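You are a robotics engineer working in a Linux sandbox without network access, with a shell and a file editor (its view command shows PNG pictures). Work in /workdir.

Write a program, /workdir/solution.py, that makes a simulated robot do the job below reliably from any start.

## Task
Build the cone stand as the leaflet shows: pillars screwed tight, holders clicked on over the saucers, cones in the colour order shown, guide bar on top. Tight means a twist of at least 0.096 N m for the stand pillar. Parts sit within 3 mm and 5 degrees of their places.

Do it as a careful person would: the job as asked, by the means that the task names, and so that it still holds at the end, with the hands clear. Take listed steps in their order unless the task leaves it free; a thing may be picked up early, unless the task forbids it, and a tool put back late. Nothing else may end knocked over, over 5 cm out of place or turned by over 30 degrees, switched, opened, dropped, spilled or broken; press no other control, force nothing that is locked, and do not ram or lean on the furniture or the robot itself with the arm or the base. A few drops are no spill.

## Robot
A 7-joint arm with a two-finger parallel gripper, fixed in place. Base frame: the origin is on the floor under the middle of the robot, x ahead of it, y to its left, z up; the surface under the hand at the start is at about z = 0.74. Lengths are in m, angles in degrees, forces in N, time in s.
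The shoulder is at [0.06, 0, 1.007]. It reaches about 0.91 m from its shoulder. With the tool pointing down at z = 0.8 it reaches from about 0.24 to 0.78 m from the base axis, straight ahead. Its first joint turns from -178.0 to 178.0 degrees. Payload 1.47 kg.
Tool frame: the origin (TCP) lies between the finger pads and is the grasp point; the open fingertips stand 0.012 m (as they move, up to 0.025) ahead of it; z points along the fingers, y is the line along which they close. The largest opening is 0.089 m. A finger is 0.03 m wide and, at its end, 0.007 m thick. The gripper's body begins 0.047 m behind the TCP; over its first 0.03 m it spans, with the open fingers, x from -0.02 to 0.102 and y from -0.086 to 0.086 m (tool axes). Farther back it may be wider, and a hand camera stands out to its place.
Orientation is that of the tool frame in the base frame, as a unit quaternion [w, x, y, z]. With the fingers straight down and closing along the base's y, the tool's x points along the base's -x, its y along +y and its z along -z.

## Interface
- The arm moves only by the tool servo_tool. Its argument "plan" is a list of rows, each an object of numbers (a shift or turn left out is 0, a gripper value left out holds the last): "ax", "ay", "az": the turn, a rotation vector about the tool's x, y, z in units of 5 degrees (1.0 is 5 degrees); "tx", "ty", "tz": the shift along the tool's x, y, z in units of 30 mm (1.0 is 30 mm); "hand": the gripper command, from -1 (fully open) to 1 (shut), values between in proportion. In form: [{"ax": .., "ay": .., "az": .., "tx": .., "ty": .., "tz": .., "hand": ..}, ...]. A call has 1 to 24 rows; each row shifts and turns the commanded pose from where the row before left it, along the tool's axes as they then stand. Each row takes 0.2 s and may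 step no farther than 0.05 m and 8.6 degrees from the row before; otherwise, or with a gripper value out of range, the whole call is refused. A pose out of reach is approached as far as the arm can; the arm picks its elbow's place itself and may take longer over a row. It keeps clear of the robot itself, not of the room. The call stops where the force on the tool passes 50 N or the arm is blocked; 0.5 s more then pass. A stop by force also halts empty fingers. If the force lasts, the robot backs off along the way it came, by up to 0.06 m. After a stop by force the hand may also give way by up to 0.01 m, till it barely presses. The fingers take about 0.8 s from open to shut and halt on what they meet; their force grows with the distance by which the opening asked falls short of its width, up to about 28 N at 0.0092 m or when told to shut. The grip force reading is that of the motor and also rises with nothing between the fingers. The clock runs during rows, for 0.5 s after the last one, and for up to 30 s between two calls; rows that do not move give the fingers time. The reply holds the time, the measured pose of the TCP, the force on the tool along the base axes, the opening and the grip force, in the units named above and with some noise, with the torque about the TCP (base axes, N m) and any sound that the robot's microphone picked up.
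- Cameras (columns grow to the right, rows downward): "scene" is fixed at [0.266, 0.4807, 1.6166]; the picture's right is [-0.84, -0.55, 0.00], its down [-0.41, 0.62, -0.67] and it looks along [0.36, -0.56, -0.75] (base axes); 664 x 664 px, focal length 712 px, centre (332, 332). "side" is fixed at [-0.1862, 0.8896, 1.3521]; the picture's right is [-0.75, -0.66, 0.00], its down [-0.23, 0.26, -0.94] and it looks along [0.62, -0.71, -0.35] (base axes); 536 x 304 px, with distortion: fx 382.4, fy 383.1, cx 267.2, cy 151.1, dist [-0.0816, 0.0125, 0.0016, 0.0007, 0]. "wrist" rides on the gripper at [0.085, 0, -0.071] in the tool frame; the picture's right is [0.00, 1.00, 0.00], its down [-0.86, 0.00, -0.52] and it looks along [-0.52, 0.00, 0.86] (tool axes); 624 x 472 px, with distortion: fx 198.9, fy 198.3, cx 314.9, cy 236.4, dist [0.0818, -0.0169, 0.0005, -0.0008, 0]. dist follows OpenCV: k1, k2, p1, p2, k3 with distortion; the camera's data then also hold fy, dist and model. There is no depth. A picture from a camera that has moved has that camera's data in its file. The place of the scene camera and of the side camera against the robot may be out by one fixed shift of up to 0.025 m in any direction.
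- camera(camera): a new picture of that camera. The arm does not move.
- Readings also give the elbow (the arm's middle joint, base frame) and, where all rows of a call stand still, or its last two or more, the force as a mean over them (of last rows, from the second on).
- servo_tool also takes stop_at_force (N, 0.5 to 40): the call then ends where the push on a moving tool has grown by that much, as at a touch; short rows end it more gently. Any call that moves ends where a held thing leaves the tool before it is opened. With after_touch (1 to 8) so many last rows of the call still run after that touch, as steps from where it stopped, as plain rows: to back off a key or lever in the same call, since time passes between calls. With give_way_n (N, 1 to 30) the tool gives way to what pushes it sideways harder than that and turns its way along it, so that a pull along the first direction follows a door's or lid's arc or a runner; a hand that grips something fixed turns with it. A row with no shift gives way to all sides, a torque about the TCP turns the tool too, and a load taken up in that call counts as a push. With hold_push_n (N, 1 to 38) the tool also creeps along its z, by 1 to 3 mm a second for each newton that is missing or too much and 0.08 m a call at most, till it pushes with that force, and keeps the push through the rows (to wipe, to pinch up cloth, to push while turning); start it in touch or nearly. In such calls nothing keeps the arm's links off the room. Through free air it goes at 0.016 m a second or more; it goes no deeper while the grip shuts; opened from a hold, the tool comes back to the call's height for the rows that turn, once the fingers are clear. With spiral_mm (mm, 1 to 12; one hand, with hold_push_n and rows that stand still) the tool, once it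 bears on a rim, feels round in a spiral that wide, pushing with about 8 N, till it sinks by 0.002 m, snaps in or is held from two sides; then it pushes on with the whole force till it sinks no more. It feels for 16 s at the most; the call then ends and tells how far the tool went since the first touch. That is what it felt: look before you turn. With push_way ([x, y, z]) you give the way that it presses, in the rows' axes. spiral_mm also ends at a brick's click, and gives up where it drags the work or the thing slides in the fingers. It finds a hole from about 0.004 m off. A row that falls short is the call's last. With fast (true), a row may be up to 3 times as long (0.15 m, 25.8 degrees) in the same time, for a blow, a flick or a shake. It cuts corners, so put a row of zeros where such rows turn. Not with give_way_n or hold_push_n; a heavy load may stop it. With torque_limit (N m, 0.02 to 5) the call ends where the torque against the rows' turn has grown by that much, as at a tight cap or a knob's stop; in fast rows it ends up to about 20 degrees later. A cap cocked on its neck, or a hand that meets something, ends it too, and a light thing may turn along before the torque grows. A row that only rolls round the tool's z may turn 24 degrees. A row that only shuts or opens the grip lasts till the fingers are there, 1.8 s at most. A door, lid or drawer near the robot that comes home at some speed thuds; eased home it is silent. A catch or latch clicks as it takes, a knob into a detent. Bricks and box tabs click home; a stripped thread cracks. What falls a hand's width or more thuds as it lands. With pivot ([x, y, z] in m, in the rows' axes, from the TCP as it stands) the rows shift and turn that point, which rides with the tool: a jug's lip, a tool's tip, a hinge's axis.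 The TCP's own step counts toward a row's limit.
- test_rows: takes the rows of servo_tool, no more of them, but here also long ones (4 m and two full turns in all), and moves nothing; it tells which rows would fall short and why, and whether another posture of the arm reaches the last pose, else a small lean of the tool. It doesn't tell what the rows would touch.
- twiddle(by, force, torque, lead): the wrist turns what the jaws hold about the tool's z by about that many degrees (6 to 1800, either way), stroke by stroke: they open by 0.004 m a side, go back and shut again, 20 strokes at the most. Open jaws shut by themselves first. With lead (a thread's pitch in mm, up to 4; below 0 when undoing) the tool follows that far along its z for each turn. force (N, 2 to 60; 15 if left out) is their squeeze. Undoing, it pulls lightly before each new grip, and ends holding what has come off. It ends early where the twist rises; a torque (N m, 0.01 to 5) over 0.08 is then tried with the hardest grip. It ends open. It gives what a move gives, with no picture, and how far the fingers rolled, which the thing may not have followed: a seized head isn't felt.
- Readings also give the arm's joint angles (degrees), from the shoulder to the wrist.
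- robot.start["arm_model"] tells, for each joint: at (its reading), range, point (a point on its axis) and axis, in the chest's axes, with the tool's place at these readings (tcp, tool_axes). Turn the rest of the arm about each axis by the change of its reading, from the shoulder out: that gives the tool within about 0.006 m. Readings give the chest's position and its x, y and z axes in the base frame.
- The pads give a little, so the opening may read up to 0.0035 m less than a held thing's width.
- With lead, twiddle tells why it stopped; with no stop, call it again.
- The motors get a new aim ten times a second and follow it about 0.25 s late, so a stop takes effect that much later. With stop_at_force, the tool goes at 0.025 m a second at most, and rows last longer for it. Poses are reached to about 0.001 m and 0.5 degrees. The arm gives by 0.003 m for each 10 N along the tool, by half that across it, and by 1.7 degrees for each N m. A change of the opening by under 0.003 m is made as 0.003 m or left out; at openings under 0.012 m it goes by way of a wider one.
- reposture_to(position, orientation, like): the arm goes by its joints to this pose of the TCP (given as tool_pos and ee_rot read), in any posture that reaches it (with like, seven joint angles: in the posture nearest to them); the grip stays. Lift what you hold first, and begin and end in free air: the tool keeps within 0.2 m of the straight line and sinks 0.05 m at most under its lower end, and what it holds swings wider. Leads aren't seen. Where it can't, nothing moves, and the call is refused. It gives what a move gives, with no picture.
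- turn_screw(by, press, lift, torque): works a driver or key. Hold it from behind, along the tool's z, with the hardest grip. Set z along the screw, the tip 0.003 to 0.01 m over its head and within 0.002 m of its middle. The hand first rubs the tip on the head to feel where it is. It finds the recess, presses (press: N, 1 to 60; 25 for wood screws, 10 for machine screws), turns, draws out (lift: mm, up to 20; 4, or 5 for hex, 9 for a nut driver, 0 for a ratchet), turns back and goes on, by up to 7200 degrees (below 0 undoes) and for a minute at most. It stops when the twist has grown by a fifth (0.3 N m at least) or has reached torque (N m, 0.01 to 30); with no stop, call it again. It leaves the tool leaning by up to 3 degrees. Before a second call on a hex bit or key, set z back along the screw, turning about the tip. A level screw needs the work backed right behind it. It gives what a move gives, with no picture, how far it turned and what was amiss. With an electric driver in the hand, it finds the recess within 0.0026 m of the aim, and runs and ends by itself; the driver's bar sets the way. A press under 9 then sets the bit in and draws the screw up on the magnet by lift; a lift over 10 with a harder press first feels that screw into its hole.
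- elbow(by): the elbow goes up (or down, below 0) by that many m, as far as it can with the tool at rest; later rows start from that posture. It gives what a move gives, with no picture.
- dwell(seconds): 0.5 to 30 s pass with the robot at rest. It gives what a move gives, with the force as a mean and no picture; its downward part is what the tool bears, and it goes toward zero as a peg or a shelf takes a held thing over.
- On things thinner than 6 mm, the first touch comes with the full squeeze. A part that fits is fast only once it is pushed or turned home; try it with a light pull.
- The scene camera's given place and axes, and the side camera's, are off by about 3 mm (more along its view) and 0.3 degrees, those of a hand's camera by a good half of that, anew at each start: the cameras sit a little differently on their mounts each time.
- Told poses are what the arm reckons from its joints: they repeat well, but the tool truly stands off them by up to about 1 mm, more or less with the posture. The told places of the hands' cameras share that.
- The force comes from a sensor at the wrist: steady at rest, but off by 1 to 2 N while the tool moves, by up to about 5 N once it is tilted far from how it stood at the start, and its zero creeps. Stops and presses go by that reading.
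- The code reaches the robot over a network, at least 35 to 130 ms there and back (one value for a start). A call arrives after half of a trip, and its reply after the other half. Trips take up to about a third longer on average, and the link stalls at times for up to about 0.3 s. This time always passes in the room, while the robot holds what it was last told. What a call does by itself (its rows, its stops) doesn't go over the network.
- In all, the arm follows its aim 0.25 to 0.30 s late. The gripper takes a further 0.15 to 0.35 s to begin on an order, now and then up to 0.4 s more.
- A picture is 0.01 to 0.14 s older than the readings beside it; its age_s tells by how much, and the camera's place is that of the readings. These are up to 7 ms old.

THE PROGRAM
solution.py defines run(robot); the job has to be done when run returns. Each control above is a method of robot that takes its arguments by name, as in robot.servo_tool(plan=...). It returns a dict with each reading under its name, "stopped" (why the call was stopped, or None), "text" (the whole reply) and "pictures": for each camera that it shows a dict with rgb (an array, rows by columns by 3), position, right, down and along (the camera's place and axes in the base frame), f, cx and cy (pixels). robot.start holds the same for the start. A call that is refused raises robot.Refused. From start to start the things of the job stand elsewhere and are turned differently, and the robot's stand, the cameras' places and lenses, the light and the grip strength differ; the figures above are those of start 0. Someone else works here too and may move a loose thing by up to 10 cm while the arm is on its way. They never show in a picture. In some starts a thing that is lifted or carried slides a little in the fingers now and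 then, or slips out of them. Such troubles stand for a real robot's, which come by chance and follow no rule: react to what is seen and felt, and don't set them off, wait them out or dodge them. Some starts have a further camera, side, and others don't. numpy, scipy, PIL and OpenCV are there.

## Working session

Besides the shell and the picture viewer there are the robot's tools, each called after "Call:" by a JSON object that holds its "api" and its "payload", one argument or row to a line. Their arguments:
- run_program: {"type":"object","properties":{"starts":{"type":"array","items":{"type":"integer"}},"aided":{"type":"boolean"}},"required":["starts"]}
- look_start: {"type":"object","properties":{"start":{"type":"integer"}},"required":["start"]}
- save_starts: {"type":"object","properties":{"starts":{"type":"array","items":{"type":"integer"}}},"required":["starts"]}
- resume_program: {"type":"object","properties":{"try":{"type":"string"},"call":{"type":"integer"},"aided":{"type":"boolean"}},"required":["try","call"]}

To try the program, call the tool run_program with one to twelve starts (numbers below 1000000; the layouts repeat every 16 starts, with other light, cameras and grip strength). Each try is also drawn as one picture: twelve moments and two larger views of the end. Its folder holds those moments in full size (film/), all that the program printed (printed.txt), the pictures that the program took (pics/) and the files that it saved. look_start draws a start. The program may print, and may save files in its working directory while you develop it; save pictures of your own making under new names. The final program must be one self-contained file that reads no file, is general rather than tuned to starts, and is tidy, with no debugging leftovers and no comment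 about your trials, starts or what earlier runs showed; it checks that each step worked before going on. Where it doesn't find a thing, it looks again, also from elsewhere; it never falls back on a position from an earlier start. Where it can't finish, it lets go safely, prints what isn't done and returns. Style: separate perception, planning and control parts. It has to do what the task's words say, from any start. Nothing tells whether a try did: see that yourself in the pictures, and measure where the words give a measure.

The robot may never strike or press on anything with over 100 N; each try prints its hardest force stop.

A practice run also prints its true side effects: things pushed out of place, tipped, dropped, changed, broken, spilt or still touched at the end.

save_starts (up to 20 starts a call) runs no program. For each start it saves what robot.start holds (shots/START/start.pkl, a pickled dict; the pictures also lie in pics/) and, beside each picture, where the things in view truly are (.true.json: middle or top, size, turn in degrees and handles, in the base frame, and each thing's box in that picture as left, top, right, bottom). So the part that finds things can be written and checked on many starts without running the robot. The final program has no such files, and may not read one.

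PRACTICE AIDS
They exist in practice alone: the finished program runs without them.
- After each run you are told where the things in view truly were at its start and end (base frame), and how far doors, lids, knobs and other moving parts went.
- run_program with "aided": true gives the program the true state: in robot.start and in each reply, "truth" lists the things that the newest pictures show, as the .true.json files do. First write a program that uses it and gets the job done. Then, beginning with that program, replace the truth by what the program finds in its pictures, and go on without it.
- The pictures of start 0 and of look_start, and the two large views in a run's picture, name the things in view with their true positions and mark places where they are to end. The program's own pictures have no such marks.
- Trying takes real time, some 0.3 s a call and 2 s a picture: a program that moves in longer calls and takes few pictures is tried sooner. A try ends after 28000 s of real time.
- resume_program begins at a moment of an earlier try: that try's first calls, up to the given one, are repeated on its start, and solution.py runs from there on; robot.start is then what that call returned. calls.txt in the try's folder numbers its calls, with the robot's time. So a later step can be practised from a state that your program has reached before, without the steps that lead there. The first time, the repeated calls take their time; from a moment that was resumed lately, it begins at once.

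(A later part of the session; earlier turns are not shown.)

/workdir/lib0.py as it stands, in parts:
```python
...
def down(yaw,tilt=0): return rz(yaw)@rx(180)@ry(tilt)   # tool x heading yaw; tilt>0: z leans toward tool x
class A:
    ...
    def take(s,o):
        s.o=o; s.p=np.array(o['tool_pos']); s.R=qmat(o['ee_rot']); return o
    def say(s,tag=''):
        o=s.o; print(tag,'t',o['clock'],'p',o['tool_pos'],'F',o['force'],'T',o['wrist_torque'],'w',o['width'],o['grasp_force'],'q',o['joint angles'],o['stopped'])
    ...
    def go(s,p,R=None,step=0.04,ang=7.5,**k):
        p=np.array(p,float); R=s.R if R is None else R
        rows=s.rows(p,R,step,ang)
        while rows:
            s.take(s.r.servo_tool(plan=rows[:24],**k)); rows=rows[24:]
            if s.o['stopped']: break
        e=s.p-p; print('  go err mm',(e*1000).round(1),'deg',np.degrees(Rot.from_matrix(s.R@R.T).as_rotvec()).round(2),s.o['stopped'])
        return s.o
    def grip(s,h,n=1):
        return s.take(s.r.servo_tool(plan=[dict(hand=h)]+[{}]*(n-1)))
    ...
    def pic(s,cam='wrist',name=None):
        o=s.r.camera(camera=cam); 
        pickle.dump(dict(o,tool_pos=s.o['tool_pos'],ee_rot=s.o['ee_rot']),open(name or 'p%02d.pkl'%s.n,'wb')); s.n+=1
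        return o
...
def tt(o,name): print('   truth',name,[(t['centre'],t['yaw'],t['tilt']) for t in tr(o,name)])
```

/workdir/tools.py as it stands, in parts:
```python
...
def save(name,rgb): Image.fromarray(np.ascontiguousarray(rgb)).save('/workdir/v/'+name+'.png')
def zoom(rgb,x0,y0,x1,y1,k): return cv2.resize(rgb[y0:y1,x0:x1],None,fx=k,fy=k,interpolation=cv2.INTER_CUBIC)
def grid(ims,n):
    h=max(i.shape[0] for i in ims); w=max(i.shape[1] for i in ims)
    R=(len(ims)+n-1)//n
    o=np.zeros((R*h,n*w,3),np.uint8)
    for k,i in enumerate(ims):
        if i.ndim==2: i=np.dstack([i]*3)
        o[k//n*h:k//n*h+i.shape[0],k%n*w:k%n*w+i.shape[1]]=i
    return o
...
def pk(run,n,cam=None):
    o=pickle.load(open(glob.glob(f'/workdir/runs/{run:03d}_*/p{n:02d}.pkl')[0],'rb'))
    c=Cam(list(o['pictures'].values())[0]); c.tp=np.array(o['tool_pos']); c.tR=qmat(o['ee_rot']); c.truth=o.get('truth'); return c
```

Call:
{"api": "resume_program", "payload": {
  "try": "runs/008_start3",
  "call": 21,
  "aided": true
}}

```text
start 3: the program ran to its end; ended at 209 s after 60 calls; force stops 0; side effects: stand holder1 is still touched; picture: runs/009_start3/film.png
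truly, at the start (base frame, m): cone stand base middle [0.679, 0.025, 0.774], turned -94.0 degrees; cone saucer middle [0.519, 0.264, 0.755], turned -175.0 degrees; overlocker cone middle [0.83, 0.318, 0.763], turned 65.0 degrees; cone saucer middle [0.602, 0.25, 0.755], turned 87.0 degrees; overlocker cone middle [0.496, 0.404, 0.799], turned 131.0 degrees; cone saucer middle [0.697, 0.246, 0.755], turned 87.0 degrees; overlocker cone middle [0.647, 0.324, 0.799], turned -15.0 degrees; thread guide bar middle [0.617, -0.355, 0.761], turned 0.0 degrees; stand pillar middle [0.637, -0.285, 0.839], turned 90.0 degrees; stand pillar middle [0.717, -0.285, 0.839], turned 90.0 degrees; cone holder middle [0.7, -0.194, 0.764], turned -30.0 degrees; cone holder middle [0.54, -0.099, 0.755], turned -159.0 degrees; cone holder middle [0.63, -0.182, 0.764], turned 35.0 degrees
truly, at the end (base frame, m): cone stand base middle [0.679, 0.026, 0.774], turned -94.0 degrees; cone saucer middle [0.519, 0.264, 0.755], turned -175.0 degrees; overlocker cone middle [0.83, 0.318, 0.763], turned 65.0 degrees; cone saucer middle [0.685, 0.026, 0.762], turned 133.0 degrees; overlocker cone middle [0.496, 0.404, 0.799], turned 131.0 degrees; cone saucer middle [0.697, 0.246, 0.755], turned 87.0 degrees; overlocker cone middle [0.647, 0.324, 0.799], turned -14.0 degrees; thread guide bar middle [0.617, -0.355, 0.761], turned 0.0 degrees; stand pillar middle [0.676, -0.102, 0.846], turned 95.0 degrees; stand pillar middle [0.717, -0.285, 0.839], turned 90.0 degrees; cone holder middle [0.698, -0.196, 0.764], turned -93.0 degrees; cone holder middle [0.683, 0.025, 0.818], turned 102.0 degrees; cone holder middle [0.631, -0.184, 0.764], turned -24.0 degrees; cone stand leaflet middle [0.862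, 0.011, 0.873], turned -90.0 degrees; cone parts board middle [0.605, 0.3, 0.744], turned -93.0 degrees; pillar parts board middle [0.617, -0.28, 0.749], turned -90.0 degrees
deg [ 0.19 -0.15  0.25] None
  go err mm [-0.2 -0.7  6. ] deg [ 0.26 -0.08  0.22] stopped in row 6: the force on the tool changed by as much as was asked; the commanded pose now lies on the row's line, as far along as the tool got
clock: 191.0 | tool_pos: [0.4798, 0.0147, 0.7728] | force: [-1.4, -0.6, 4.5] | wrist_torque: [0.56, 0.09, 0.13] | width: 0.032 | grasp_force: 27.9 | joint angles: [12.6, 28.2, 11.4, 123.0, -55.3, 69.8, -26.6] | stopped in row 6: the force on the tool changed by as much as was asked; the commanded pose now lies on the row's line, as far along as the tool got
   truth cone holder [([0.698, -0.196, 0.764], -93.0, 96), ([0.479, -0.002, 0.766], 102.0, 3), ([0.631, -0.184, 0.764], -24.0, 96)]
  go err mm [-0.1  0.3  0. ] deg [-0.28  0.33 -0.07] None
   truth cone holder [([0.698, -0.196, 0.764], -93.0, 96), ([0.48, -0.002, 0.765], 102.0, 0), ([0.631, -0.184, 0.764], -24.0, 96)]
  go err mm [ 0.2 -0.7 -0.4] deg [-0.11  0.11 -0.  ] None
  go err mm [-0.6  1.1 -0.1] deg [ 0.23 -0.23  0.11] None
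  go err mm [ 0.8  0.  -0.1] deg [-0.11  0.23  0.11] None
clock: 200.8 | tool_pos: [0.4807, -0.002, 0.79] | force: [-0.1, -0.1, 0.3] | mean force: [-0.13, -0.09, 0.22] | wrist_torque: [0.01, -0.01, 0.0] | width: 0.0289 | grasp_force: 27.7 | joint angles: [-4.0, 9.4, 3.7, 138.9, -1.4, 31.9, 0.7]
   truth cone holder [([0.698, -0.196, 0.764], -93.0, 96), ([0.48, -0.002, 0.765], 102.0, 0), ([0.631, -0.184, 0.764], -24.0, 96)]
  go err mm [-1.1  0.   0.3] deg [-0.11 -0.11  0.  ] None
  go err mm [ 1.  -1.1  0.7] deg [-0.11 -0.11  0.  ] None
  go err mm [0.3 0.1 1.7] deg [ 0.11 -0.46  0.  ] None
  go err mm [-0.3  0.5 -2.7] deg [ 0.34  0.57 -0.  ] None
   truth cone holder [([0.698, -0.196, 0.764], -93.0, 96), ([0.682, 0.025, 0.837], 102.0, 1), ([0.631, -0.184, 0.764], -24.0, 96)]
  go err mm [-0.1  0.6 43.5] deg [0.11 0.   0.  ] stopped in row 9: the force on the tool changed by as much as was asked; the commanded pose now lies on the row's line, as far along as the tool got
clock: 208.4 | tool_pos: [0.6839, 0.0258, 0.8435] | force: [2.2, 0.4, -0.2] | wrist_torque: [0.08, -0.01, 0.0] | width: 0.0289 | grasp_force: 28.1 | joint angles: [-0.8, 37.0, 4.0, 85.7, -2.8, 57.4, 4.0] | stopped in row 9: the force on the tool changed by as much as was asked; the commanded pose now lies on the row's line, as far along as the tool got
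   truth cone holder [([0.698, -0.196, 0.764], -93.0, 96), ([0.683, 0.025, 0.818], 102.0, 4), ([0.631, -0.184, 0.764], -24.0, 96)]
```

```bash
cd /workdir; cut -c1-330 runs/009*/printed.txt | head -58; python3 -c "
from tools import *
save('a',grid([pk(9,n).rgb for n in (0,3,4,6,9,11,15,17,19)],3)[::1,::1])
"
```

```text
  go err mm [ 0.  -0.5 -0.4] deg [ 0.03  0.16 -0.  ] None
  go err mm [ 0.8 -0.   0.8] deg [ 0.   -0.11  0.34] None
  go err mm [-0.8  0.5  0.9] deg [-0.   -0.16  0.4 ] None
  go err mm [ 0.3 -0.3 -0.5] deg [-0.02  0.26 -0.25] None
  go err mm [ 0.6 -0.7 -0.4] deg [ 0.11 -0.03 -0.13] None
  go err mm [ 0.  -0.2 -0.4] deg [ 0.11 -0.04 -0.18] None
  go err mm [ 0.5 -0.2  0.1] deg [ 0.11 -0.04 -0.13] None
  go err mm [-0.4  0.1  0. ] deg [-0.08  0.41  0.44] None
  go err mm [-0.8  0.2  0.2] deg [-0.24 -0.27 -0.03] None
clock: 156.9 | tool_pos: [0.6013, 0.25, 0.7732] | force: [0.2, -0.2, 0.5] | mean force: [0.26, -0.29, 0.51] | wrist_torque: [0.03, 0.03, -0.01] | width: 0.0581 | grasp_force: 27.7 | joint angles: [33.7, 38.4, -10.4, 96.8, 8.8, 45.3, 64.6]
   truth cone saucer [([0.519, 0.264, 0.755], -175.0, 0), ([0.602, 0.249, 0.755], 87.0, 0), ([0.697, 0.246, 0.755], 87.0, 0)]
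  go err mm [-0.4  0.4 -0.6] deg [-0.41 -0.08 -0.18] None
   truth cone saucer [([0.519, 0.264, 0.755], -175.0, 0), ([0.603, 0.25, 0.882], 87.0, 0), ([0.697, 0.246, 0.755], 87.0, 0)]
  go err mm [ 1.6  1.  -1.7] deg [0.34 0.   0.11] None
  go err mm [ 0.2  0.3 -0.2] deg [-0.11  0.11 -0.11] None
  go err mm [-0.5 -1.1  0.4] deg [-0.11  0.11 -0.11] None
   truth cone saucer [([0.519, 0.264, 0.755], -175.0, 0), ([0.684, 0.024, 0.822], 132.0, 1), ([0.697, 0.246, 0.755], 87.0, 0)]
  go err mm [0.3 1.2 5.4] deg [ 0.11 -0.34  0.34] stopped in row 22: the force on the tool changed by as much as was asked; the commanded pose now lies on the row's line, as far along as the tool got
clock: 169.5 | tool_pos: [0.6843, 0.0264, 0.7804] | force: [0.0, -0.3, 0.7] | wrist_torque: [0.05, 0.0, 0.0] | width: 0.0581 | grasp_force: 27.3 | joint angles: [7.7, 42.5, -6.8, 87.9, 6.2, 49.7, -1.6] | stopped in row 22: the force on the tool changed by as much as was asked; the commanded pose now lies on the row's line, as fa
   truth cone saucer [([0.519, 0.264, 0.755], -175.0, 0), ([0.685, 0.026, 0.762], 133.0, 0), ([0.697, 0.246, 0.755], 87.0, 0)]
  go err mm [-0.1 -0.4  0.8] deg [0.11 0.   0.  ] None
   truth cone saucer [([0.519, 0.264, 0.755], -175.0, 0), ([0.685, 0.026, 0.762], 133.0, 0), ([0.697, 0.246, 0.755], 87.0, 0)]
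[ 0.54043774 -0.1073525   0.76957716] [[-3.70071096e-02  9.98629535e-01 -3.70071096e-02]
 [ 7.06137716e-01  5.23359562e-02  7.06137716e-01]
 [ 7.07106781e-01  1.22464680e-16 -7.07106781e-01]]
  go err mm [ 0.5 -0.   0.8] deg [0.16 0.   0.08] None
  go err mm [-0.2 -0.3  0. ] deg [ 0.   -0.08 -0.05] None
 t 178.9 p [0.5428, -0.1571, 0.8191] F [-0.1, -0.1, 0.2] T [0.0, -0.03, -0.03] w 0.055 0.1 q [-38.1, 38.1, 6.0, 93.8, 32.2, 79.4, -140.4] None
  go err mm [-0.8 -0.1 -1.2] deg [0.   0.09 0.37] None
  go err mm [ 0.6 -0.6  1. ] deg [ 0.   -0.02 -0.2 ] None
 t 181.6 p [0.541, -0.108, 0.7706] F [0.0, -0.1, -0.1] T [0.04, -0.03, -0.03] w 0.055 0.0 q [-35.1, 39.2, 7.9, 101.5, 34.9, 69.8, -142.0] None
clock: 183.2 | tool_pos: [0.5409, -0.1079, 0.7705] | force: [0.0, -0.2, 0.1] | mean force: [0.06, -0.1, 0.03] | wrist_torque: [0.05, -0.02, -0.02] | width: 0.032 | grasp_force: 28.8 | joint angles: [-35.1, 39.2, 7.9, 101.5, 34.9, 69.8, -142.0]
   truth cone holder [([0.698, -0.196, 0.764], -93.0, 96), ([0.54, -0.1, 0.755], -154.0, 96), ([0.631, -0.184, 0.764], -24.0, 96)]
  go err mm [0.4 0.2 0.2] deg [ 0.   -0.08 -0.05] None
   truth cone holder [([0.698, -0.196, 0.764], -93.0, 96), ([0.539, -0.099, 0.834], -154.0, 96), ([0.631, -0.184, 0.764], -24.0, 96)]
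axis in tool [-7.77145961e-01  1.61155164e-16 -6.29320391e-01] [-4.39339828e-03  4.34014214e-17  1.62218254e-02] -50.99999999999999
[3.86904844e-17 1.22228816e-17 1.00000000e+00]
  go err mm [ 0.  -0.3 -0.1] deg [-0.28  0.11 -0.14] None
 t 187.9 p [0.48, 0.0151, 0.8517] F [0.0, -0.6, -0.1] T [0.09, 0.01, 0.0] w 0.032 27.5 q [12.0, 17.6, 13.2, 123.6, -50.6, 76.2, -34.8] None
   truth cone holder [([0.698, -0.196, 0.764], -93.0, 96), ([0.479, -0.002, 0.845], 101.0, 3), ([0.631, -0.184, 0.764], -24.0, 96)]
  go err mm [0.6 1.5 0.2] deg [ 0.19 -0.15  0.25] None
  go err mm [-0.2 -0.7  6. ] deg [ 0.26 -0.08  0.22] stopped in row 6: the force on the tool changed by as much as was asked; the commanded pose now lies on the row's line, as far along as the tool got
clock: 191.0 | tool_pos: [0.4798, 0.0147, 0.7728] | force: [-1.4, -0.6, 4.5] | wrist_torque: [0.56, 0.09, 0.13] | width: 0.032 | grasp_force: 27.9 | joint angles: [12.6, 28.2, 11.4, 123.0, -55.3, 69.8, -26.6] | stopped in row 6: the force on the tool changed by as much as was asked; the commanded pose now lies on the row's line,
   truth cone holder [([0.698, -0.196, 0.764], -93.0, 96), ([0.479, -0.002, 0.766], 102.0, 3), ([0.631, -0.184, 0.764], -24.0, 96)]
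  go err mm [-0.1  0.3  0. ] deg [-0.28  0.33 -0.07] None
   truth cone holder [([0.698, -0.196, 0.764], -93.0, 96), ([0.48, -0.002, 0.765], 102.0, 0), ([0.631, -0.184, 0.764], -24.0, 96)]
  go err mm [ 0.2 -0.7 -0.4] deg [-0.11  0.11 -0.  ] None
  go err mm [-0.6  1.1 -0.1] deg [ 0.23 -0.23  0.11] None
  go err mm [ 0.8  0.  -0.1] deg [-0.11  0.23  0.11] None
clock: 200.8 | tool_pos: [0.4807, -0.002, 0.79] | force: [-0.1, -0.1, 0.3] | mean force: [-0.13, -0.09, 0.22] | wrist_torque: [0.01, -0.01, 0.0] | width: 0.0289 | grasp_force: 27.7 | joint angles: [-4.0, 9.4, 3.7, 138.9, -1.4, 31.9, 0.7]
   truth cone holder [([0.698, -0.196, 0.764], -93.0, 96), ([0.48, -0.002, 0.765], 102.0, 0), ([0.631, -0.184, 0.764], -24.0, 96)]
  go err mm [-1.1  0.   0.3] deg [-0.11 -0.11  0.  ] None
  go err mm [ 1.  -1.1  0.7] deg [-0.11 -0.11  0.  ] None
  go err mm [0.3 0.1 1.7] deg [ 0.11 -0.46  0.  ] None
  go err mm [-0.3  0.5 -2.7] deg [ 0.34  0.57 -0.  ] None
   truth cone holder [([0.698, -0.196, 0.764], -93.0, 96), ([0.682, 0.025, 0.837], 102.0, 1), ([0.631, -0.184, 0.764], -24.0, 96)]
  go err mm [-0.1  0.6 43.5] deg [0.11 0.   0.  ] stopped in row 9: the force on the tool changed by as much as was asked; the commanded pose now lies on the row's line, as far along as the tool got
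clock: 208.4 | tool_pos: [0.6839, 0.0258, 0.8435] | force: [2.2, 0.4, -0.2] | wrist_torque: [0.08, -0.01, 0.0] | width: 0.0289 | grasp_force: 28.1 | joint angles: [-0.8, 37.0, 4.0, 85.7, -2.8, 57.4, 4.0] | stopped in row 9: the force on the tool changed by as much as was asked; the commanded pose now lies on the row's line, as f
```

View /workdir/v/a.png

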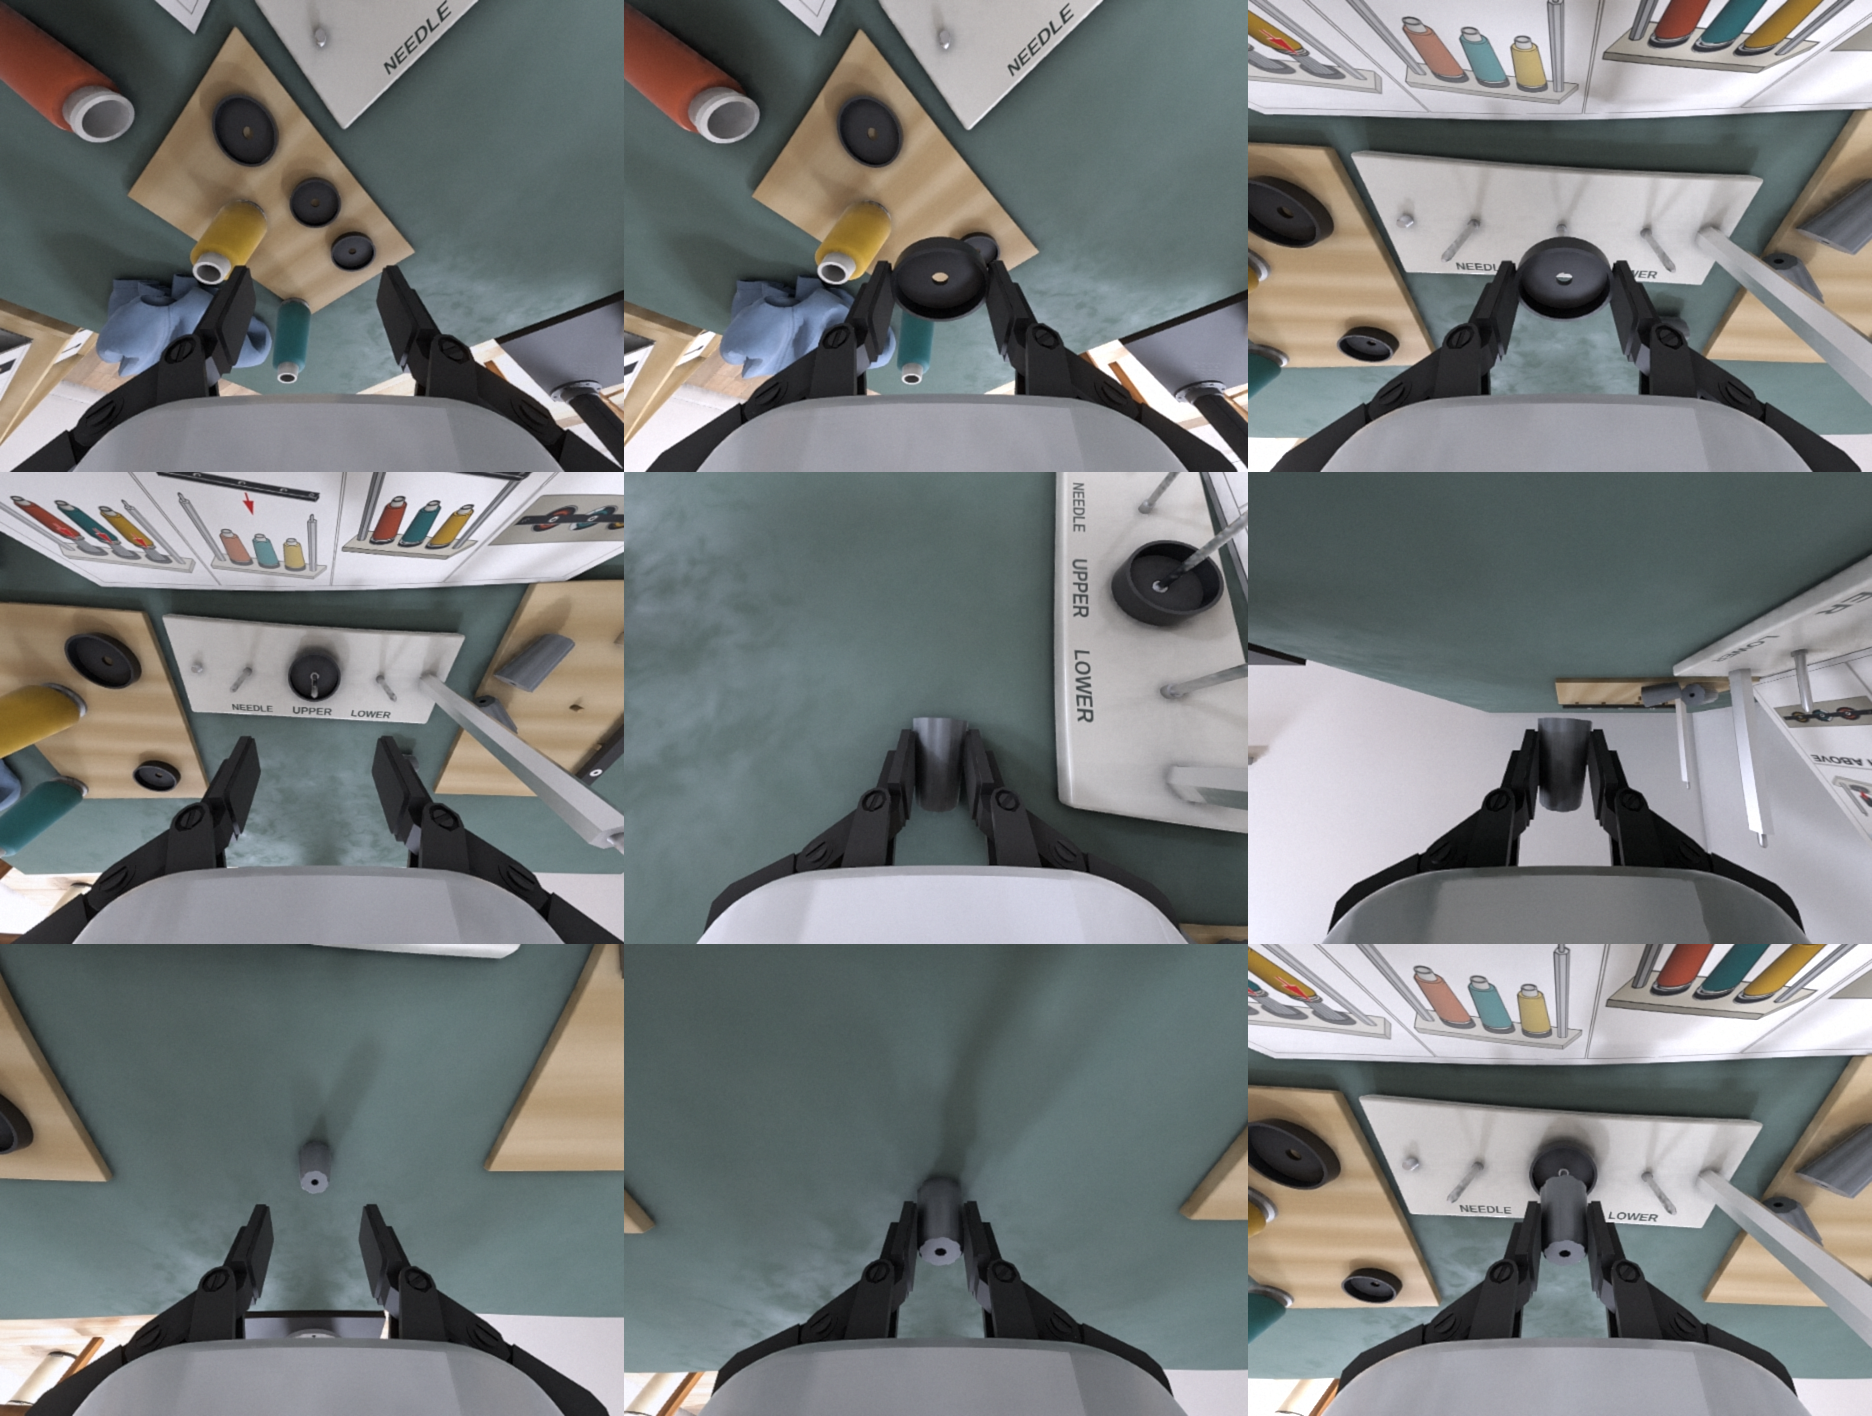

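```bash
cd /workdir; cat > solution.py <<'E'
import sys; sys.path.insert(0,'/workdir')
from lib0 import *
def H(w): return 1-2*w/0.089
def run(robot):
    a=A(robot); a.take(robot.dwell(seconds=0.5))
    Z=lambda z: np.array([0,0,z])
    def st(o): 
        print(o['tool_pos'],o['force'],o['wrist_torque'],o['width'],[l for l in o['text'].split('\n') if not l.startswith(('clock','tool_pos','ee_rot','force','mean','wrist','width','grasp','joint','elbow','chest'))])
    for i in range(14):
        o=a.take(robot.servo_tool(plan=[dict(tz=0.1)],stop_at_force=25)); st(o)
        if i in (2,6,9,11,13): tt(a.pic(),'cone holder')
    a.grip(H(0.05)); a.go(a.p+Z(0.08)); o=a.pic(); tt(o,'cone holder'); tt(o,'cone stand base'); a.pic('scene')
    a.go(a.p+[-0.07,0,0]); a.pic(); a.go([0.55,0,1.0])
    for k,d in enumerate([[0.05,0.05,-0.05],[-0.05,0.1,0.05],[0,-0.2,-0.1],[0.002,0,0],[0,0.001,0],[0,0,0.001],[0.0005,0,0],[-0.0005,0,0],[0,0,-0.02]]):
        p0=a.p.copy(); g=p0+d; a.go(g,down(0))
        for j in range(2):
            a.take(robot.dwell(seconds=0.5)); print('    dwell',((a.p-g)*1000).round(1))
        a.take(robot.servo_tool(plan=[{},{}])); print('    zero',((a.p-g)*1000).round(1))
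        a.take(robot.dwell(seconds=0.5)); print('    dwell',((a.p-g)*1000).round(1))
E
```

```text
(no output)
```

Call:
{"api": "resume_program", "payload": {
  "try": "runs/009_start3",
  "call": 81,
  "aided": true
}}

```text
start 3: the program ran to its end; ended at 282 s after 72 calls; force stops 0; side effects: none; picture: runs/010_start3/film.png
truly, at the start (base frame, m): cone stand base middle [0.679, 0.025, 0.774], turned -94.0 degrees; cone saucer middle [0.519, 0.264, 0.755], turned -175.0 degrees; overlocker cone middle [0.83, 0.318, 0.763], turned 65.0 degrees; cone saucer middle [0.602, 0.25, 0.755], turned 87.0 degrees; overlocker cone middle [0.496, 0.404, 0.799], turned 131.0 degrees; cone saucer middle [0.697, 0.246, 0.755], turned 87.0 degrees; overlocker cone middle [0.647, 0.324, 0.799], turned -15.0 degrees; thread guide bar middle [0.617, -0.355, 0.761], turned 0.0 degrees; stand pillar middle [0.637, -0.285, 0.839], turned 90.0 degrees; stand pillar middle [0.717, -0.285, 0.839], turned 90.0 degrees; cone holder middle [0.7, -0.194, 0.764], turned -30.0 degrees; cone holder middle [0.54, -0.099, 0.755], turned -159.0 degrees; cone holder middle [0.63, -0.182, 0.764], turned 35.0 degrees
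truly, at the end (base frame, m): cone stand base middle [0.679, 0.026, 0.774], turned -94.0 degrees; cone saucer middle [0.519, 0.264, 0.755], turned -175.0 degrees; overlocker cone middle [0.83, 0.318, 0.763], turned 65.0 degrees; cone saucer middle [0.685, 0.026, 0.762], turned 133.0 degrees; overlocker cone middle [0.496, 0.404, 0.799], turned 131.0 degrees; cone saucer middle [0.697, 0.246, 0.755], turned 87.0 degrees; overlocker cone middle [0.647, 0.324, 0.799], turned -14.0 degrees; thread guide bar middle [0.617, -0.355, 0.761], turned 0.0 degrees; stand pillar middle [0.676, -0.102, 0.846], turned 95.0 degrees; stand pillar middle [0.717, -0.285, 0.839], turned 90.0 degrees; cone holder middle [0.698, -0.196, 0.764], turned -93.0 degrees; cone holder middle [0.684, 0.026, 0.805], turned 102.0 degrees; cone holder middle [0.631, -0.184, 0.764], turned -24.0 degrees; pillar parts board middle [0.617, -0.28, 0.749], turned -90.0 degrees; cone stand leaflet middle [0.862, 0.011, 0.873], turned -90.0 degrees; cone parts board middle [0.605, 0.3, 0.744], turned -93.0 degrees
[([0.698, -0.196, 0.764], -93.0, 96), ([0.685, 0.026, 0.805], 101.0, 1), ([0.631, -0.184, 0.764], -24.0, 96)]
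[0.6857, 0.0262, 0.8298] [-11.0, -0.3, 27.9] [0.01, 0.27, -0.01] 0.0289 []
[0.6861, 0.0263, 0.8284] [-9.6, 0.2, 29.0] [0.02, 0.28, -0.01] 0.0293 []
   truth cone holder [([0.698, -0.196, 0.764], -93.0, 96), ([0.685, 0.026, 0.804], 102.0, 1), ([0.631, -0.184, 0.764], -24.0, 96)]
[0.6868, 0.0261, 0.8265] [-9.2, 0.1, 29.7] [0.05, 0.27, -0.01] 0.0296 []
[0.6876, 0.0259, 0.8241] [-7.4, 0.7, 29.7] [0.05, 0.23, -0.02] 0.03 []
   truth cone holder [([0.698, -0.196, 0.764], -93.0, 96), ([0.685, 0.026, 0.804], 102.0, 1), ([0.631, -0.184, 0.764], -24.0, 96)]
  go err mm [ -2.3  -0.4 -21.7] deg [0.   0.92 0.11] None
   truth cone holder [([0.698, -0.196, 0.764], -93.0, 96), ([0.684, 0.026, 0.805], 102.0, 0), ([0.631, -0.184, 0.764], -24.0, 96)]
   truth cone stand base [([0.679, 0.026, 0.774], -94.0, 0)]
  go err mm [ 0.6 -0.5  0.3] deg [ 0.    0.11 -0.  ] None
  go err mm [-1.4  0.6 -0.9] deg [-0.   -0.11  0.  ] None
  go err mm [-0.7 -0.5  0.3] deg [ 0.    0.23 -0.  ] None
    dwell [-0.5 -0.5  0.5]
    dwell [-0.5 -0.5  0.5]
    zero [-0.5 -0.5  0.5]
    dwell [-0.5 -0.5  0.5]
  go err mm [ 0.4 -0.5 -1.4] deg [ 0.11 -0.11  0.11] None
    dwell [ 0.4 -0.5 -1.2]
    dwell [ 0.4 -0.5 -1.3]
    zero [ 0.4 -0.5 -1.3]
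    dwell [ 0.4 -0.5 -1.3]
  go err mm [0.5 1.  2. ] deg [ 0.   -0.11  0.11] None
    dwell [0.4 0.8 1.9]
    dwell [0.4 0.8 1.9]
    zero [0.4 0.8 1.9]
    dwell [0.4 0.8 1.9]
  go err mm [ 0.1  0.4 -0.4] deg [ 0.   -0.11  0.11] None
    dwell [ 0.1  0.3 -0.2]
    dwell [ 0.1  0.3 -0.2]
    zero [ 0.1  0.3 -0.2]
    dwell [ 0.1  0.3 -0.2]
  go err mm [-0.7 -0.2 -0.1] deg [-0.11  0.11 -0.34] None
    dwell [-0.6 -0.1  0. ]
    dwell [-0.6 -0.1  0. ]
    zero [-0.6 -0.1  0. ]
    dwell [-0.6 -0.1  0. ]
  go err mm [ 0.2 -0.1  0. ] deg [-0.11  0.11  0.23] None
    dwell [ 0.1 -0.1 -0.2]
    dwell [ 0.1 -0.1 -0.1]
    zero [ 0.1 -0.1 -0.1]
    dwell [ 0.1 -0.1 -0.1]
  go err mm [-0.2 -1.2  0.3] deg [ 0.   -0.23 -0.11] None
    dwell [-0.1 -0.7  0.1]
    dwell [-0.1 -0.7  0.1]
    zero [-0.1 -0.7  0.1]
    dwell [ 0.  -0.5 -0.1]
  go err mm [ 0.5 -0.1  0. ] deg [ 0.   -0.11  0.  ] None
    dwell [ 0.5 -0.1  0. ]
    dwell [ 0.5 -0.1  0. ]
    zero [ 0.5 -0.1  0. ]
    dwell [ 0.5 -0.1  0. ]
  go err mm [-0.6  0.2  0.5] deg [ 0.   -0.11  0.  ] None
    dwell [-0.4  0.   0.2]
    dwell [-0.4  0.   0.1]
    zero [-0.4  0.   0.1]
    dwell [-0.4  0.   0.1]
```

```bash
cd /workdir; ls runs; tail -3 runs/009*/calls.txt;  cat runs/010*/printed.txt | cut -c1-250
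```

```text
002_start17
004_start0
005_start0
006_start0
007_start3
008_start3
009_start3
010_start3
79 206.0 s camera
80 208.4 s servo_tool
81 208.5 s camera
[0.684, 0.026, 0.8429] [1.1, 0.8, 3.0] [0.07, -0.04, 0.0] 0.0289 []
[0.6844, 0.026, 0.8399] [2.1, 1.0, 4.3] [0.07, -0.11, 0.0] 0.0289 []
[0.6846, 0.026, 0.8397] [-0.1, 0.8, 6.4] [0.05, 0.01, 0.0] 0.0289 []
   truth cone holder [([0.698, -0.196, 0.764], -93.0, 96), ([0.684, 0.025, 0.814], 101.0, 2), ([0.631, -0.184, 0.764], -24.0, 96)]
[0.6848, 0.026, 0.8377] [-1.4, 0.6, 8.9] [0.07, 0.08, 0.0] 0.0289 []
[0.6849, 0.0258, 0.837] [-1.6, 0.9, 12.1] [0.08, 0.13, 0.0] 0.0289 []
[0.6851, 0.0259, 0.8316] [0.8, 1.2, 8.3] [0.07, 0.02, 0.0] 0.0289 []
[0.6851, 0.0258, 0.8314] [-1.2, 1.1, 11.5] [0.06, 0.09, 0.0] 0.0289 []
   truth cone holder [([0.698, -0.196, 0.764], -93.0, 96), ([0.684, 0.025, 0.806], 101.0, 1), ([0.631, -0.184, 0.764], -24.0, 96)]
[0.6852, 0.0259, 0.8303] [-3.2, 0.9, 15.4] [0.07, 0.15, 0.0] 0.0289 []
[0.6857, 0.0259, 0.83] [-4.9, 1.0, 18.6] [0.06, 0.18, -0.01] 0.0289 []
[0.6857, 0.0261, 0.8298] [-8.0, 0.0, 23.4] [0.02, 0.24, 0.0] 0.0289 []
   truth cone holder [([0.698, -0.196, 0.764], -93.0, 96), ([0.685, 0.026, 0.805], 101.0, 1), ([0.631, -0.184, 0.764], -24.0, 96)]
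[0.6857, 0.0262, 0.8298] [-11.0, -0.3, 27.9] [0.01, 0.27, -0.01] 0.0289 []
[0.6861, 0.0263, 0.8284] [-9.6, 0.2, 29.0] [0.02, 0.28, -0.01] 0.0293 []
   truth cone holder [([0.698, -0.196, 0.764], -93.0, 96), ([0.685, 0.026, 0.804], 102.0, 1), ([0.631, -0.184, 0.764], -24.0, 96)]
[0.6868, 0.0261, 0.8265] [-9.2, 0.1, 29.7] [0.05, 0.27, -0.01] 0.0296 []
[0.6876, 0.0259, 0.8241] [-7.4, 0.7, 29.7] [0.05, 0.23, -0.02] 0.03 []
   truth cone holder [([0.698, -0.196, 0.764], -93.0, 96), ([0.685, 0.026, 0.804], 102.0, 1), ([0.631, -0.184, 0.764], -24.0, 96)]
  go err mm [ -2.3  -0.4 -21.7] deg [0.   0.92 0.11] None
   truth cone holder [([0.698, -0.196, 0.764], -93.0, 96), ([0.684, 0.026, 0.805], 102.0, 0), ([0.631, -0.184, 0.764], -24.0, 96)]
   truth cone stand base [([0.679, 0.026, 0.774], -94.0, 0)]
  go err mm [ 0.6 -0.5  0.3] deg [ 0.    0.11 -0.  ] None
  go err mm [-1.4  0.6 -0.9] deg [-0.   -0.11  0.  ] None
  go err mm [-0.7 -0.5  0.3] deg [ 0.    0.23 -0.  ] None
    dwell [-0.5 -0.5  0.5]
    dwell [-0.5 -0.5  0.5]
    zero [-0.5 -0.5  0.5]
    dwell [-0.5 -0.5  0.5]
  go err mm [ 0.4 -0.5 -1.4] deg [ 0.11 -0.11  0.11] None
    dwell [ 0.4 -0.5 -1.2]
    dwell [ 0.4 -0.5 -1.3]
    zero [ 0.4 -0.5 -1.3]
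    dwell [ 0.4 -0.5 -1.3]
  go err mm [0.5 1.  2. ] deg [ 0.   -0.11  0.11] None
    dwell [0.4 0.8 1.9]
    dwell [0.4 0.8 1.9]
    zero [0.4 0.8 1.9]
    dwell [0.4 0.8 1.9]
  go err mm [ 0.1  0.4 -0.4] deg [ 0.   -0.11  0.11] None
    dwell [ 0.1  0.3 -0.2]
    dwell [ 0.1  0.3 -0.2]
    zero [ 0.1  0.3 -0.2]
    dwell [ 0.1  0.3 -0.2]
  go err mm [-0.7 -0.2 -0.1] deg [-0.11  0.11 -0.34] None
    dwell [-0.6 -0.1  0. ]
    dwell [-0.6 -0.1  0. ]
    zero [-0.6 -0.1  0. ]
    dwell [-0.6 -0.1  0. ]
  go err mm [ 0.2 -0.1  0. ] deg [-0.11  0.11  0.23] None
    dwell [ 0.1 -0.1 -0.2]
    dwell [ 0.1 -0.1 -0.1]
    zero [ 0.1 -0.1 -0.1]
    dwell [ 0.1 -0.1 -0.1]
  go err mm [-0.2 -1.2  0.3] deg [ 0.   -0.23 -0.11] None
    dwell [-0.1 -0.7  0.1]
    dwell [-0.1 -0.7  0.1]
    zero [-0.1 -0.7  0.1]
    dwell [ 0.  -0.5 -0.1]
  go err mm [ 0.5 -0.1  0. ] deg [ 0.   -0.11  0.  ] None
    dwell [ 0.5 -0.1  0. ]
    dwell [ 0.5 -0.1  0. ]
    zero [ 0.5 -0.1  0. ]
    dwell [ 0.5 -0.1  0. ]
  go err mm [-0.6  0.2  0.5] deg [ 0.   -0.11  0.  ] None
    dwell [-0.4  0.   0.2]
    dwell [-0.4  0.   0.1]
    zero [-0.4  0.   0.1]
    dwell [-0.4  0.   0.1]
```

```bash
cd /workdir; python3 -c "
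from tools import *
save('a',grid([zoom(pk(10,5).rgb,200,90,440,290,2.5),zoom(pk(10,7).rgb,200,20,440,220,2.5),zoom(pk(10,6).rgb,260,280,400,400,4.2)],3))
"
```

```text
(no output)
```

View /workdir/v/a.png

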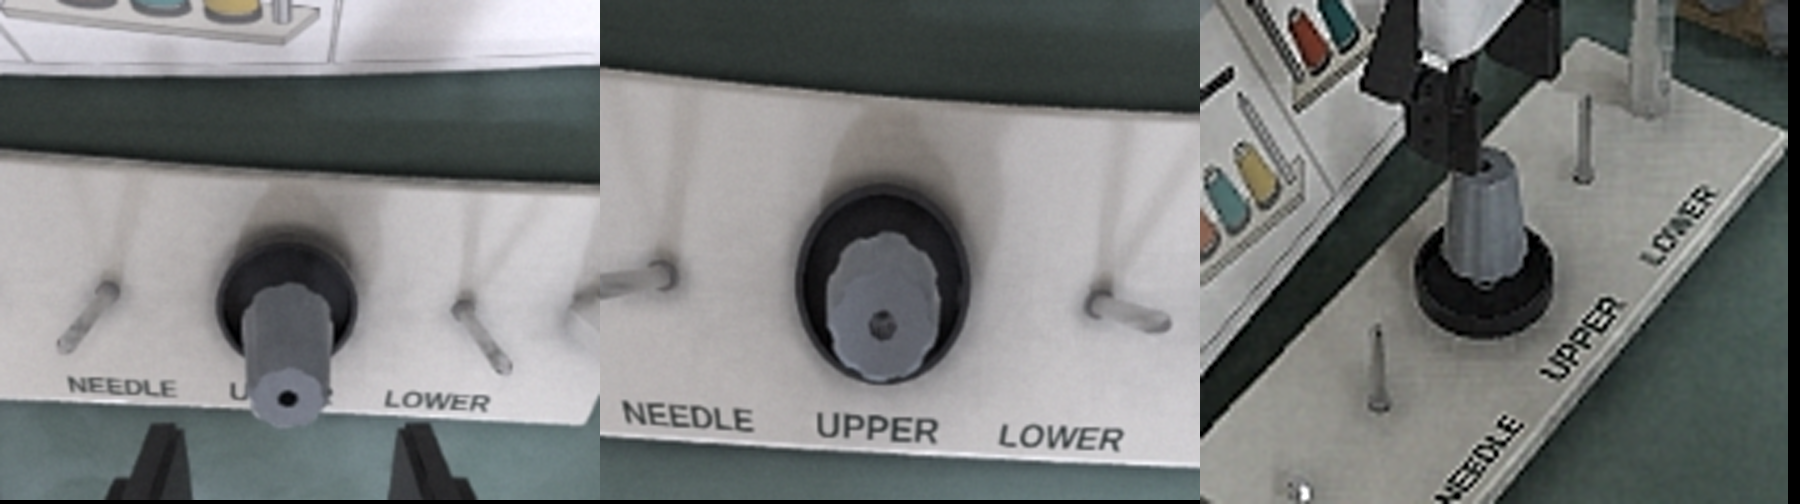

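```bash
cd /workdir; sed -n '100,112p' runs/010*/calls.txt | tr '\n' ';'; cat >> lib0.py <<'E'
def H(w): return 1-2*w/0.089
Z=lambda z: np.array([0,0,z])
def st(o): 
    print(o['clock'],o['tool_pos'],o['force'],o['wrist_torque'],o['width'],[l[:90] for l in o['text'].split('\n') if not l.startswith(('clock','tool_pos','ee_rot','force','mean','wrist','width','grasp','joint','elbow','chest'))])
E
cat > solution.py <<'E'
import sys; sys.path.insert(0,'/workdir')
from lib0 import *
def run(robot):
    a=A(robot); a.take(robot.dwell(seconds=0.5))
    a.grip(H(0.05)); tt(a.pic(),'cone holder'); a.go(a.p+Z(0.06)); o=a.pic(); tt(o,'cone holder')
    a.grip(1); p=np.array([0.684,0.0258,0]); a.go(p+Z(0.885),down(0)); a.go(p+Z(0.88),down(0))
    st(a.go(p+Z(0.82),step=0.003,stop_at_force=3)); tt(a.pic(),'cone holder')
    for f in (5,10,15,20,25,30,38):
        st(a.take(robot.servo_tool(plan=[{}]*10,hold_push_n=f))); tt(a.pic(),'cone holder')
    a.go(a.p+Z(0.06)); tt(a.pic(),'cone holder'); a.pic('scene')
E
```

```text
100 222.1 s servo_tool;101 222.2 s camera;102 224.5 s servo_tool;103 225.7 s servo_tool;104 225.8 s camera;105 226.0 s camera;106 227.8 s servo_tool;107 227.9 s camera;108 229.4 s servo_tool;109 231.4 s servo_tool;110 232.6 s dwell;111 233.7 s dwell;112 234.7 s servo_tool;
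```

Call:
{"api": "resume_program", "payload": {
  "try": "runs/009_start3",
  "call": 81,
  "aided": true
}}

```text
start 3: the program ran to its end; ended at 239 s after 27 calls; force stops 0; side effects: none; picture: runs/011_start3/film.png
truly, at the start (base frame, m): cone stand base middle [0.679, 0.025, 0.774], turned -94.0 degrees; cone saucer middle [0.519, 0.264, 0.755], turned -175.0 degrees; overlocker cone middle [0.83, 0.318, 0.763], turned 65.0 degrees; cone saucer middle [0.602, 0.25, 0.755], turned 87.0 degrees; overlocker cone middle [0.496, 0.404, 0.799], turned 131.0 degrees; cone saucer middle [0.697, 0.246, 0.755], turned 87.0 degrees; overlocker cone middle [0.647, 0.324, 0.799], turned -15.0 degrees; thread guide bar middle [0.617, -0.355, 0.761], turned 0.0 degrees; stand pillar middle [0.637, -0.285, 0.839], turned 90.0 degrees; stand pillar middle [0.717, -0.285, 0.839], turned 90.0 degrees; cone holder middle [0.7, -0.194, 0.764], turned -30.0 degrees; cone holder middle [0.54, -0.099, 0.755], turned -159.0 degrees; cone holder middle [0.63, -0.182, 0.764], turned 35.0 degrees
truly, at the end (base frame, m): cone stand base middle [0.68, 0.026, 0.774], turned -94.0 degrees; cone saucer middle [0.519, 0.264, 0.755], turned -175.0 degrees; overlocker cone middle [0.83, 0.318, 0.763], turned 65.0 degrees; cone saucer middle [0.685, 0.026, 0.762], turned 133.0 degrees; overlocker cone middle [0.496, 0.404, 0.799], turned 131.0 degrees; cone saucer middle [0.697, 0.246, 0.755], turned 87.0 degrees; overlocker cone middle [0.647, 0.324, 0.799], turned -14.0 degrees; thread guide bar middle [0.617, -0.355, 0.761], turned 0.0 degrees; stand pillar middle [0.676, -0.102, 0.846], turned 95.0 degrees; stand pillar middle [0.717, -0.285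, 0.839], turned 90.0 degrees; cone holder middle [0.698, -0.196, 0.764], turned -93.0 degrees; cone holder middle [0.685, 0.026, 0.805], turned 104.0 degrees; cone holder middle [0.631, -0.184, 0.764], turned -24.0 degrees; cone stand leaflet middle [0.862, 0.011, 0.873], turned -90.0 degrees; cone parts board middle [0.605, 0.3, 0.744], turned -93.0 degrees; pillar parts board middle [0.617, -0.28, 0.749], turned -90.0 degrees
0, 96), ([0.685, 0.025, 0.815], 103.0, 1), ([0.631, -0.184, 0.764], -24.0, 96)]
  go err mm [-0.3  0.1 -0.8] deg [0. 0. 0.] None
   truth cone holder [([0.698, -0.196, 0.764], -93.0, 96), ([0.685, 0.025, 0.815], 103.0, 1), ([0.631, -0.184, 0.764], -24.0, 96)]
  go err mm [ 0.2 -0.1  0. ] deg [ 0.11 -0.11  0.  ] None
  go err mm [ 0.2 -0.2  0.1] deg [ 0.11 -0.11  0.  ] None
  go err mm [ 0.2  0.  43.6] deg [0. 0. 0.] stopped in row 8: the force on the tool changed by as much as was asked; the commanded pose now lies on the row's line, as far along as the tool got
218.2 [0.6842, 0.0258, 0.8636] [-0.2, -0.2, 1.0] [0.05, 0.0, 0.0] 0.0 ['stopped in row 8: the force on the tool changed by as much as was asked; the commanded pos']
   truth cone holder [([0.698, -0.196, 0.764], -93.0, 96), ([0.685, 0.025, 0.814], 103.0, 1), ([0.631, -0.184, 0.764], -24.0, 96)]
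221.0 [0.6843, 0.0258, 0.8632] [-1.8, -0.3, 4.8] [0.05, 0.09, 0.0] 0.0 []
   truth cone holder [([0.698, -0.196, 0.764], -93.0, 96), ([0.685, 0.025, 0.814], 103.0, 1), ([0.631, -0.184, 0.764], -24.0, 96)]
223.8 [0.6843, 0.0262, 0.8624] [-3.5, 0.0, 9.9] [0.07, 0.19, -0.01] 0.0 []
   truth cone holder [([0.698, -0.196, 0.764], -93.0, 96), ([0.685, 0.026, 0.813], 103.0, 1), ([0.631, -0.184, 0.764], -24.0, 96)]
226.6 [0.6846, 0.026, 0.8617] [-6.8, -0.1, 15.7] [0.04, 0.31, 0.0] 0.0 []
   truth cone holder [([0.698, -0.196, 0.764], -93.0, 96), ([0.685, 0.026, 0.812], 103.0, 1), ([0.631, -0.184, 0.764], -24.0, 96)]
229.3 [0.6846, 0.026, 0.8539] [-9.6, -0.2, 20.0] [0.04, 0.42, 0.0] 0.0 []
   truth cone holder [([0.698, -0.196, 0.764], -93.0, 96), ([0.685, 0.026, 0.805], 104.0, 1), ([0.631, -0.184, 0.764], -24.0, 96)]
232.1 [0.6846, 0.0261, 0.8539] [-12.8, -0.5, 25.9] [0.03, 0.57, 0.01] 0.0 []
   truth cone holder [([0.698, -0.196, 0.764], -93.0, 96), ([0.685, 0.026, 0.805], 104.0, 1), ([0.631, -0.184, 0.764], -24.0, 96)]
234.9 [0.6847, 0.0261, 0.8537] [-15.1, -0.6, 30.1] [0.03, 0.66, 0.01] 0.0 []
   truth cone holder [([0.698, -0.196, 0.764], -93.0, 96), ([0.685, 0.026, 0.805], 104.0, 1), ([0.631, -0.184, 0.764], -24.0, 96)]
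237.7 [0.6845, 0.0263, 0.8537] [-19.6, -0.9, 37.3] [0.05, 0.8, 0.0] 0.0 []
   truth cone holder [([0.698, -0.196, 0.764], -93.0, 96), ([0.685, 0.026, 0.804], 104.0, 1), ([0.631, -0.184, 0.764], -24.0, 96)]
  go err mm [ -0.8  -0.1 -26.4] deg [-0.   -0.11 -0.  ] None
   truth cone holder [([0.698, -0.196, 0.764], -93.0, 96), ([0.685, 0.026, 0.805], 104.0, 0), ([0.631, -0.184, 0.764], -24.0, 96)]
```

```bash
cd /workdir; cat runs/011*/printed.txt | cut -c1-250 | sed 's/(\[0.698, -0.196, 0.764\], -93.0, 96), //; s/, (\[0.631.*//'
```

```text
   truth cone holder [([0.685, 0.025, 0.815], 103.0, 1)
  go err mm [-0.3  0.1 -0.8] deg [0. 0. 0.] None
   truth cone holder [([0.685, 0.025, 0.815], 103.0, 1)
  go err mm [ 0.2 -0.1  0. ] deg [ 0.11 -0.11  0.  ] None
  go err mm [ 0.2 -0.2  0.1] deg [ 0.11 -0.11  0.  ] None
  go err mm [ 0.2  0.  43.6] deg [0. 0. 0.] stopped in row 8: the force on the tool changed by as much as was asked; the commanded pose now lies on the row's line, as far along as the tool got
218.2 [0.6842, 0.0258, 0.8636] [-0.2, -0.2, 1.0] [0.05, 0.0, 0.0] 0.0 ['stopped in row 8: the force on the tool changed by as much as was asked; the commanded pos']
   truth cone holder [([0.685, 0.025, 0.814], 103.0, 1)
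221.0 [0.6843, 0.0258, 0.8632] [-1.8, -0.3, 4.8] [0.05, 0.09, 0.0] 0.0 []
   truth cone holder [([0.685, 0.025, 0.814], 103.0, 1)
223.8 [0.6843, 0.0262, 0.8624] [-3.5, 0.0, 9.9] [0.07, 0.19, -0.01] 0.0 []
   truth cone holder [([0.685, 0.026, 0.813], 103.0, 1)
226.6 [0.6846, 0.026, 0.8617] [-6.8, -0.1, 15.7] [0.04, 0.31, 0.0] 0.0 []
   truth cone holder [([0.685, 0.026, 0.812], 103.0, 1)
229.3 [0.6846, 0.026, 0.8539] [-9.6, -0.2, 20.0] [0.04, 0.42, 0.0] 0.0 []
   truth cone holder [([0.685, 0.026, 0.805], 104.0, 1)
232.1 [0.6846, 0.0261, 0.8539] [-12.8, -0.5, 25.9] [0.03, 0.57, 0.01] 0.0 []
   truth cone holder [([0.685, 0.026, 0.805], 104.0, 1)
234.9 [0.6847, 0.0261, 0.8537] [-15.1, -0.6, 30.1] [0.03, 0.66, 0.01] 0.0 []
   truth cone holder [([0.685, 0.026, 0.805], 104.0, 1)
237.7 [0.6845, 0.0263, 0.8537] [-19.6, -0.9, 37.3] [0.05, 0.8, 0.0] 0.0 []
   truth cone holder [([0.685, 0.026, 0.804], 104.0, 1)
  go err mm [ -0.8  -0.1 -26.4] deg [-0.   -0.11 -0.  ] None
   truth cone holder [([0.685, 0.026, 0.805], 104.0, 0)
```

```bash
cd /workdir; cat > solution.py <<'E'
import sys; sys.path.insert(0,'/workdir')
from lib0 import *
def run(robot):
    a=A(robot); a.take(robot.dwell(seconds=0.5))
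    a.go([0.6,0.1,0.98],down(0,0)); a.go([0.72,0.16,0.86],down(0,60)); a.say(); a.pic()
    a.go([0.6,0.1,0.98],down(0,0))
    a.go([0.56,0.025,0.9],down(180-10,0)); a.say()
    a.go([0.52,0.025,0.83],down(170,0)); a.say(); a.pic()
    a.go([0.62,0.025,0.80],down(170,0)); a.say(); a.pic()
E
python3 -c "
from tools import *
save('a',grid([zoom(pk(7,0).rgb,110,100,350,200,5),zoom(pk(7,1).rgb,0,220,240,320,5)],1))
"
```

```text
(no output)
```

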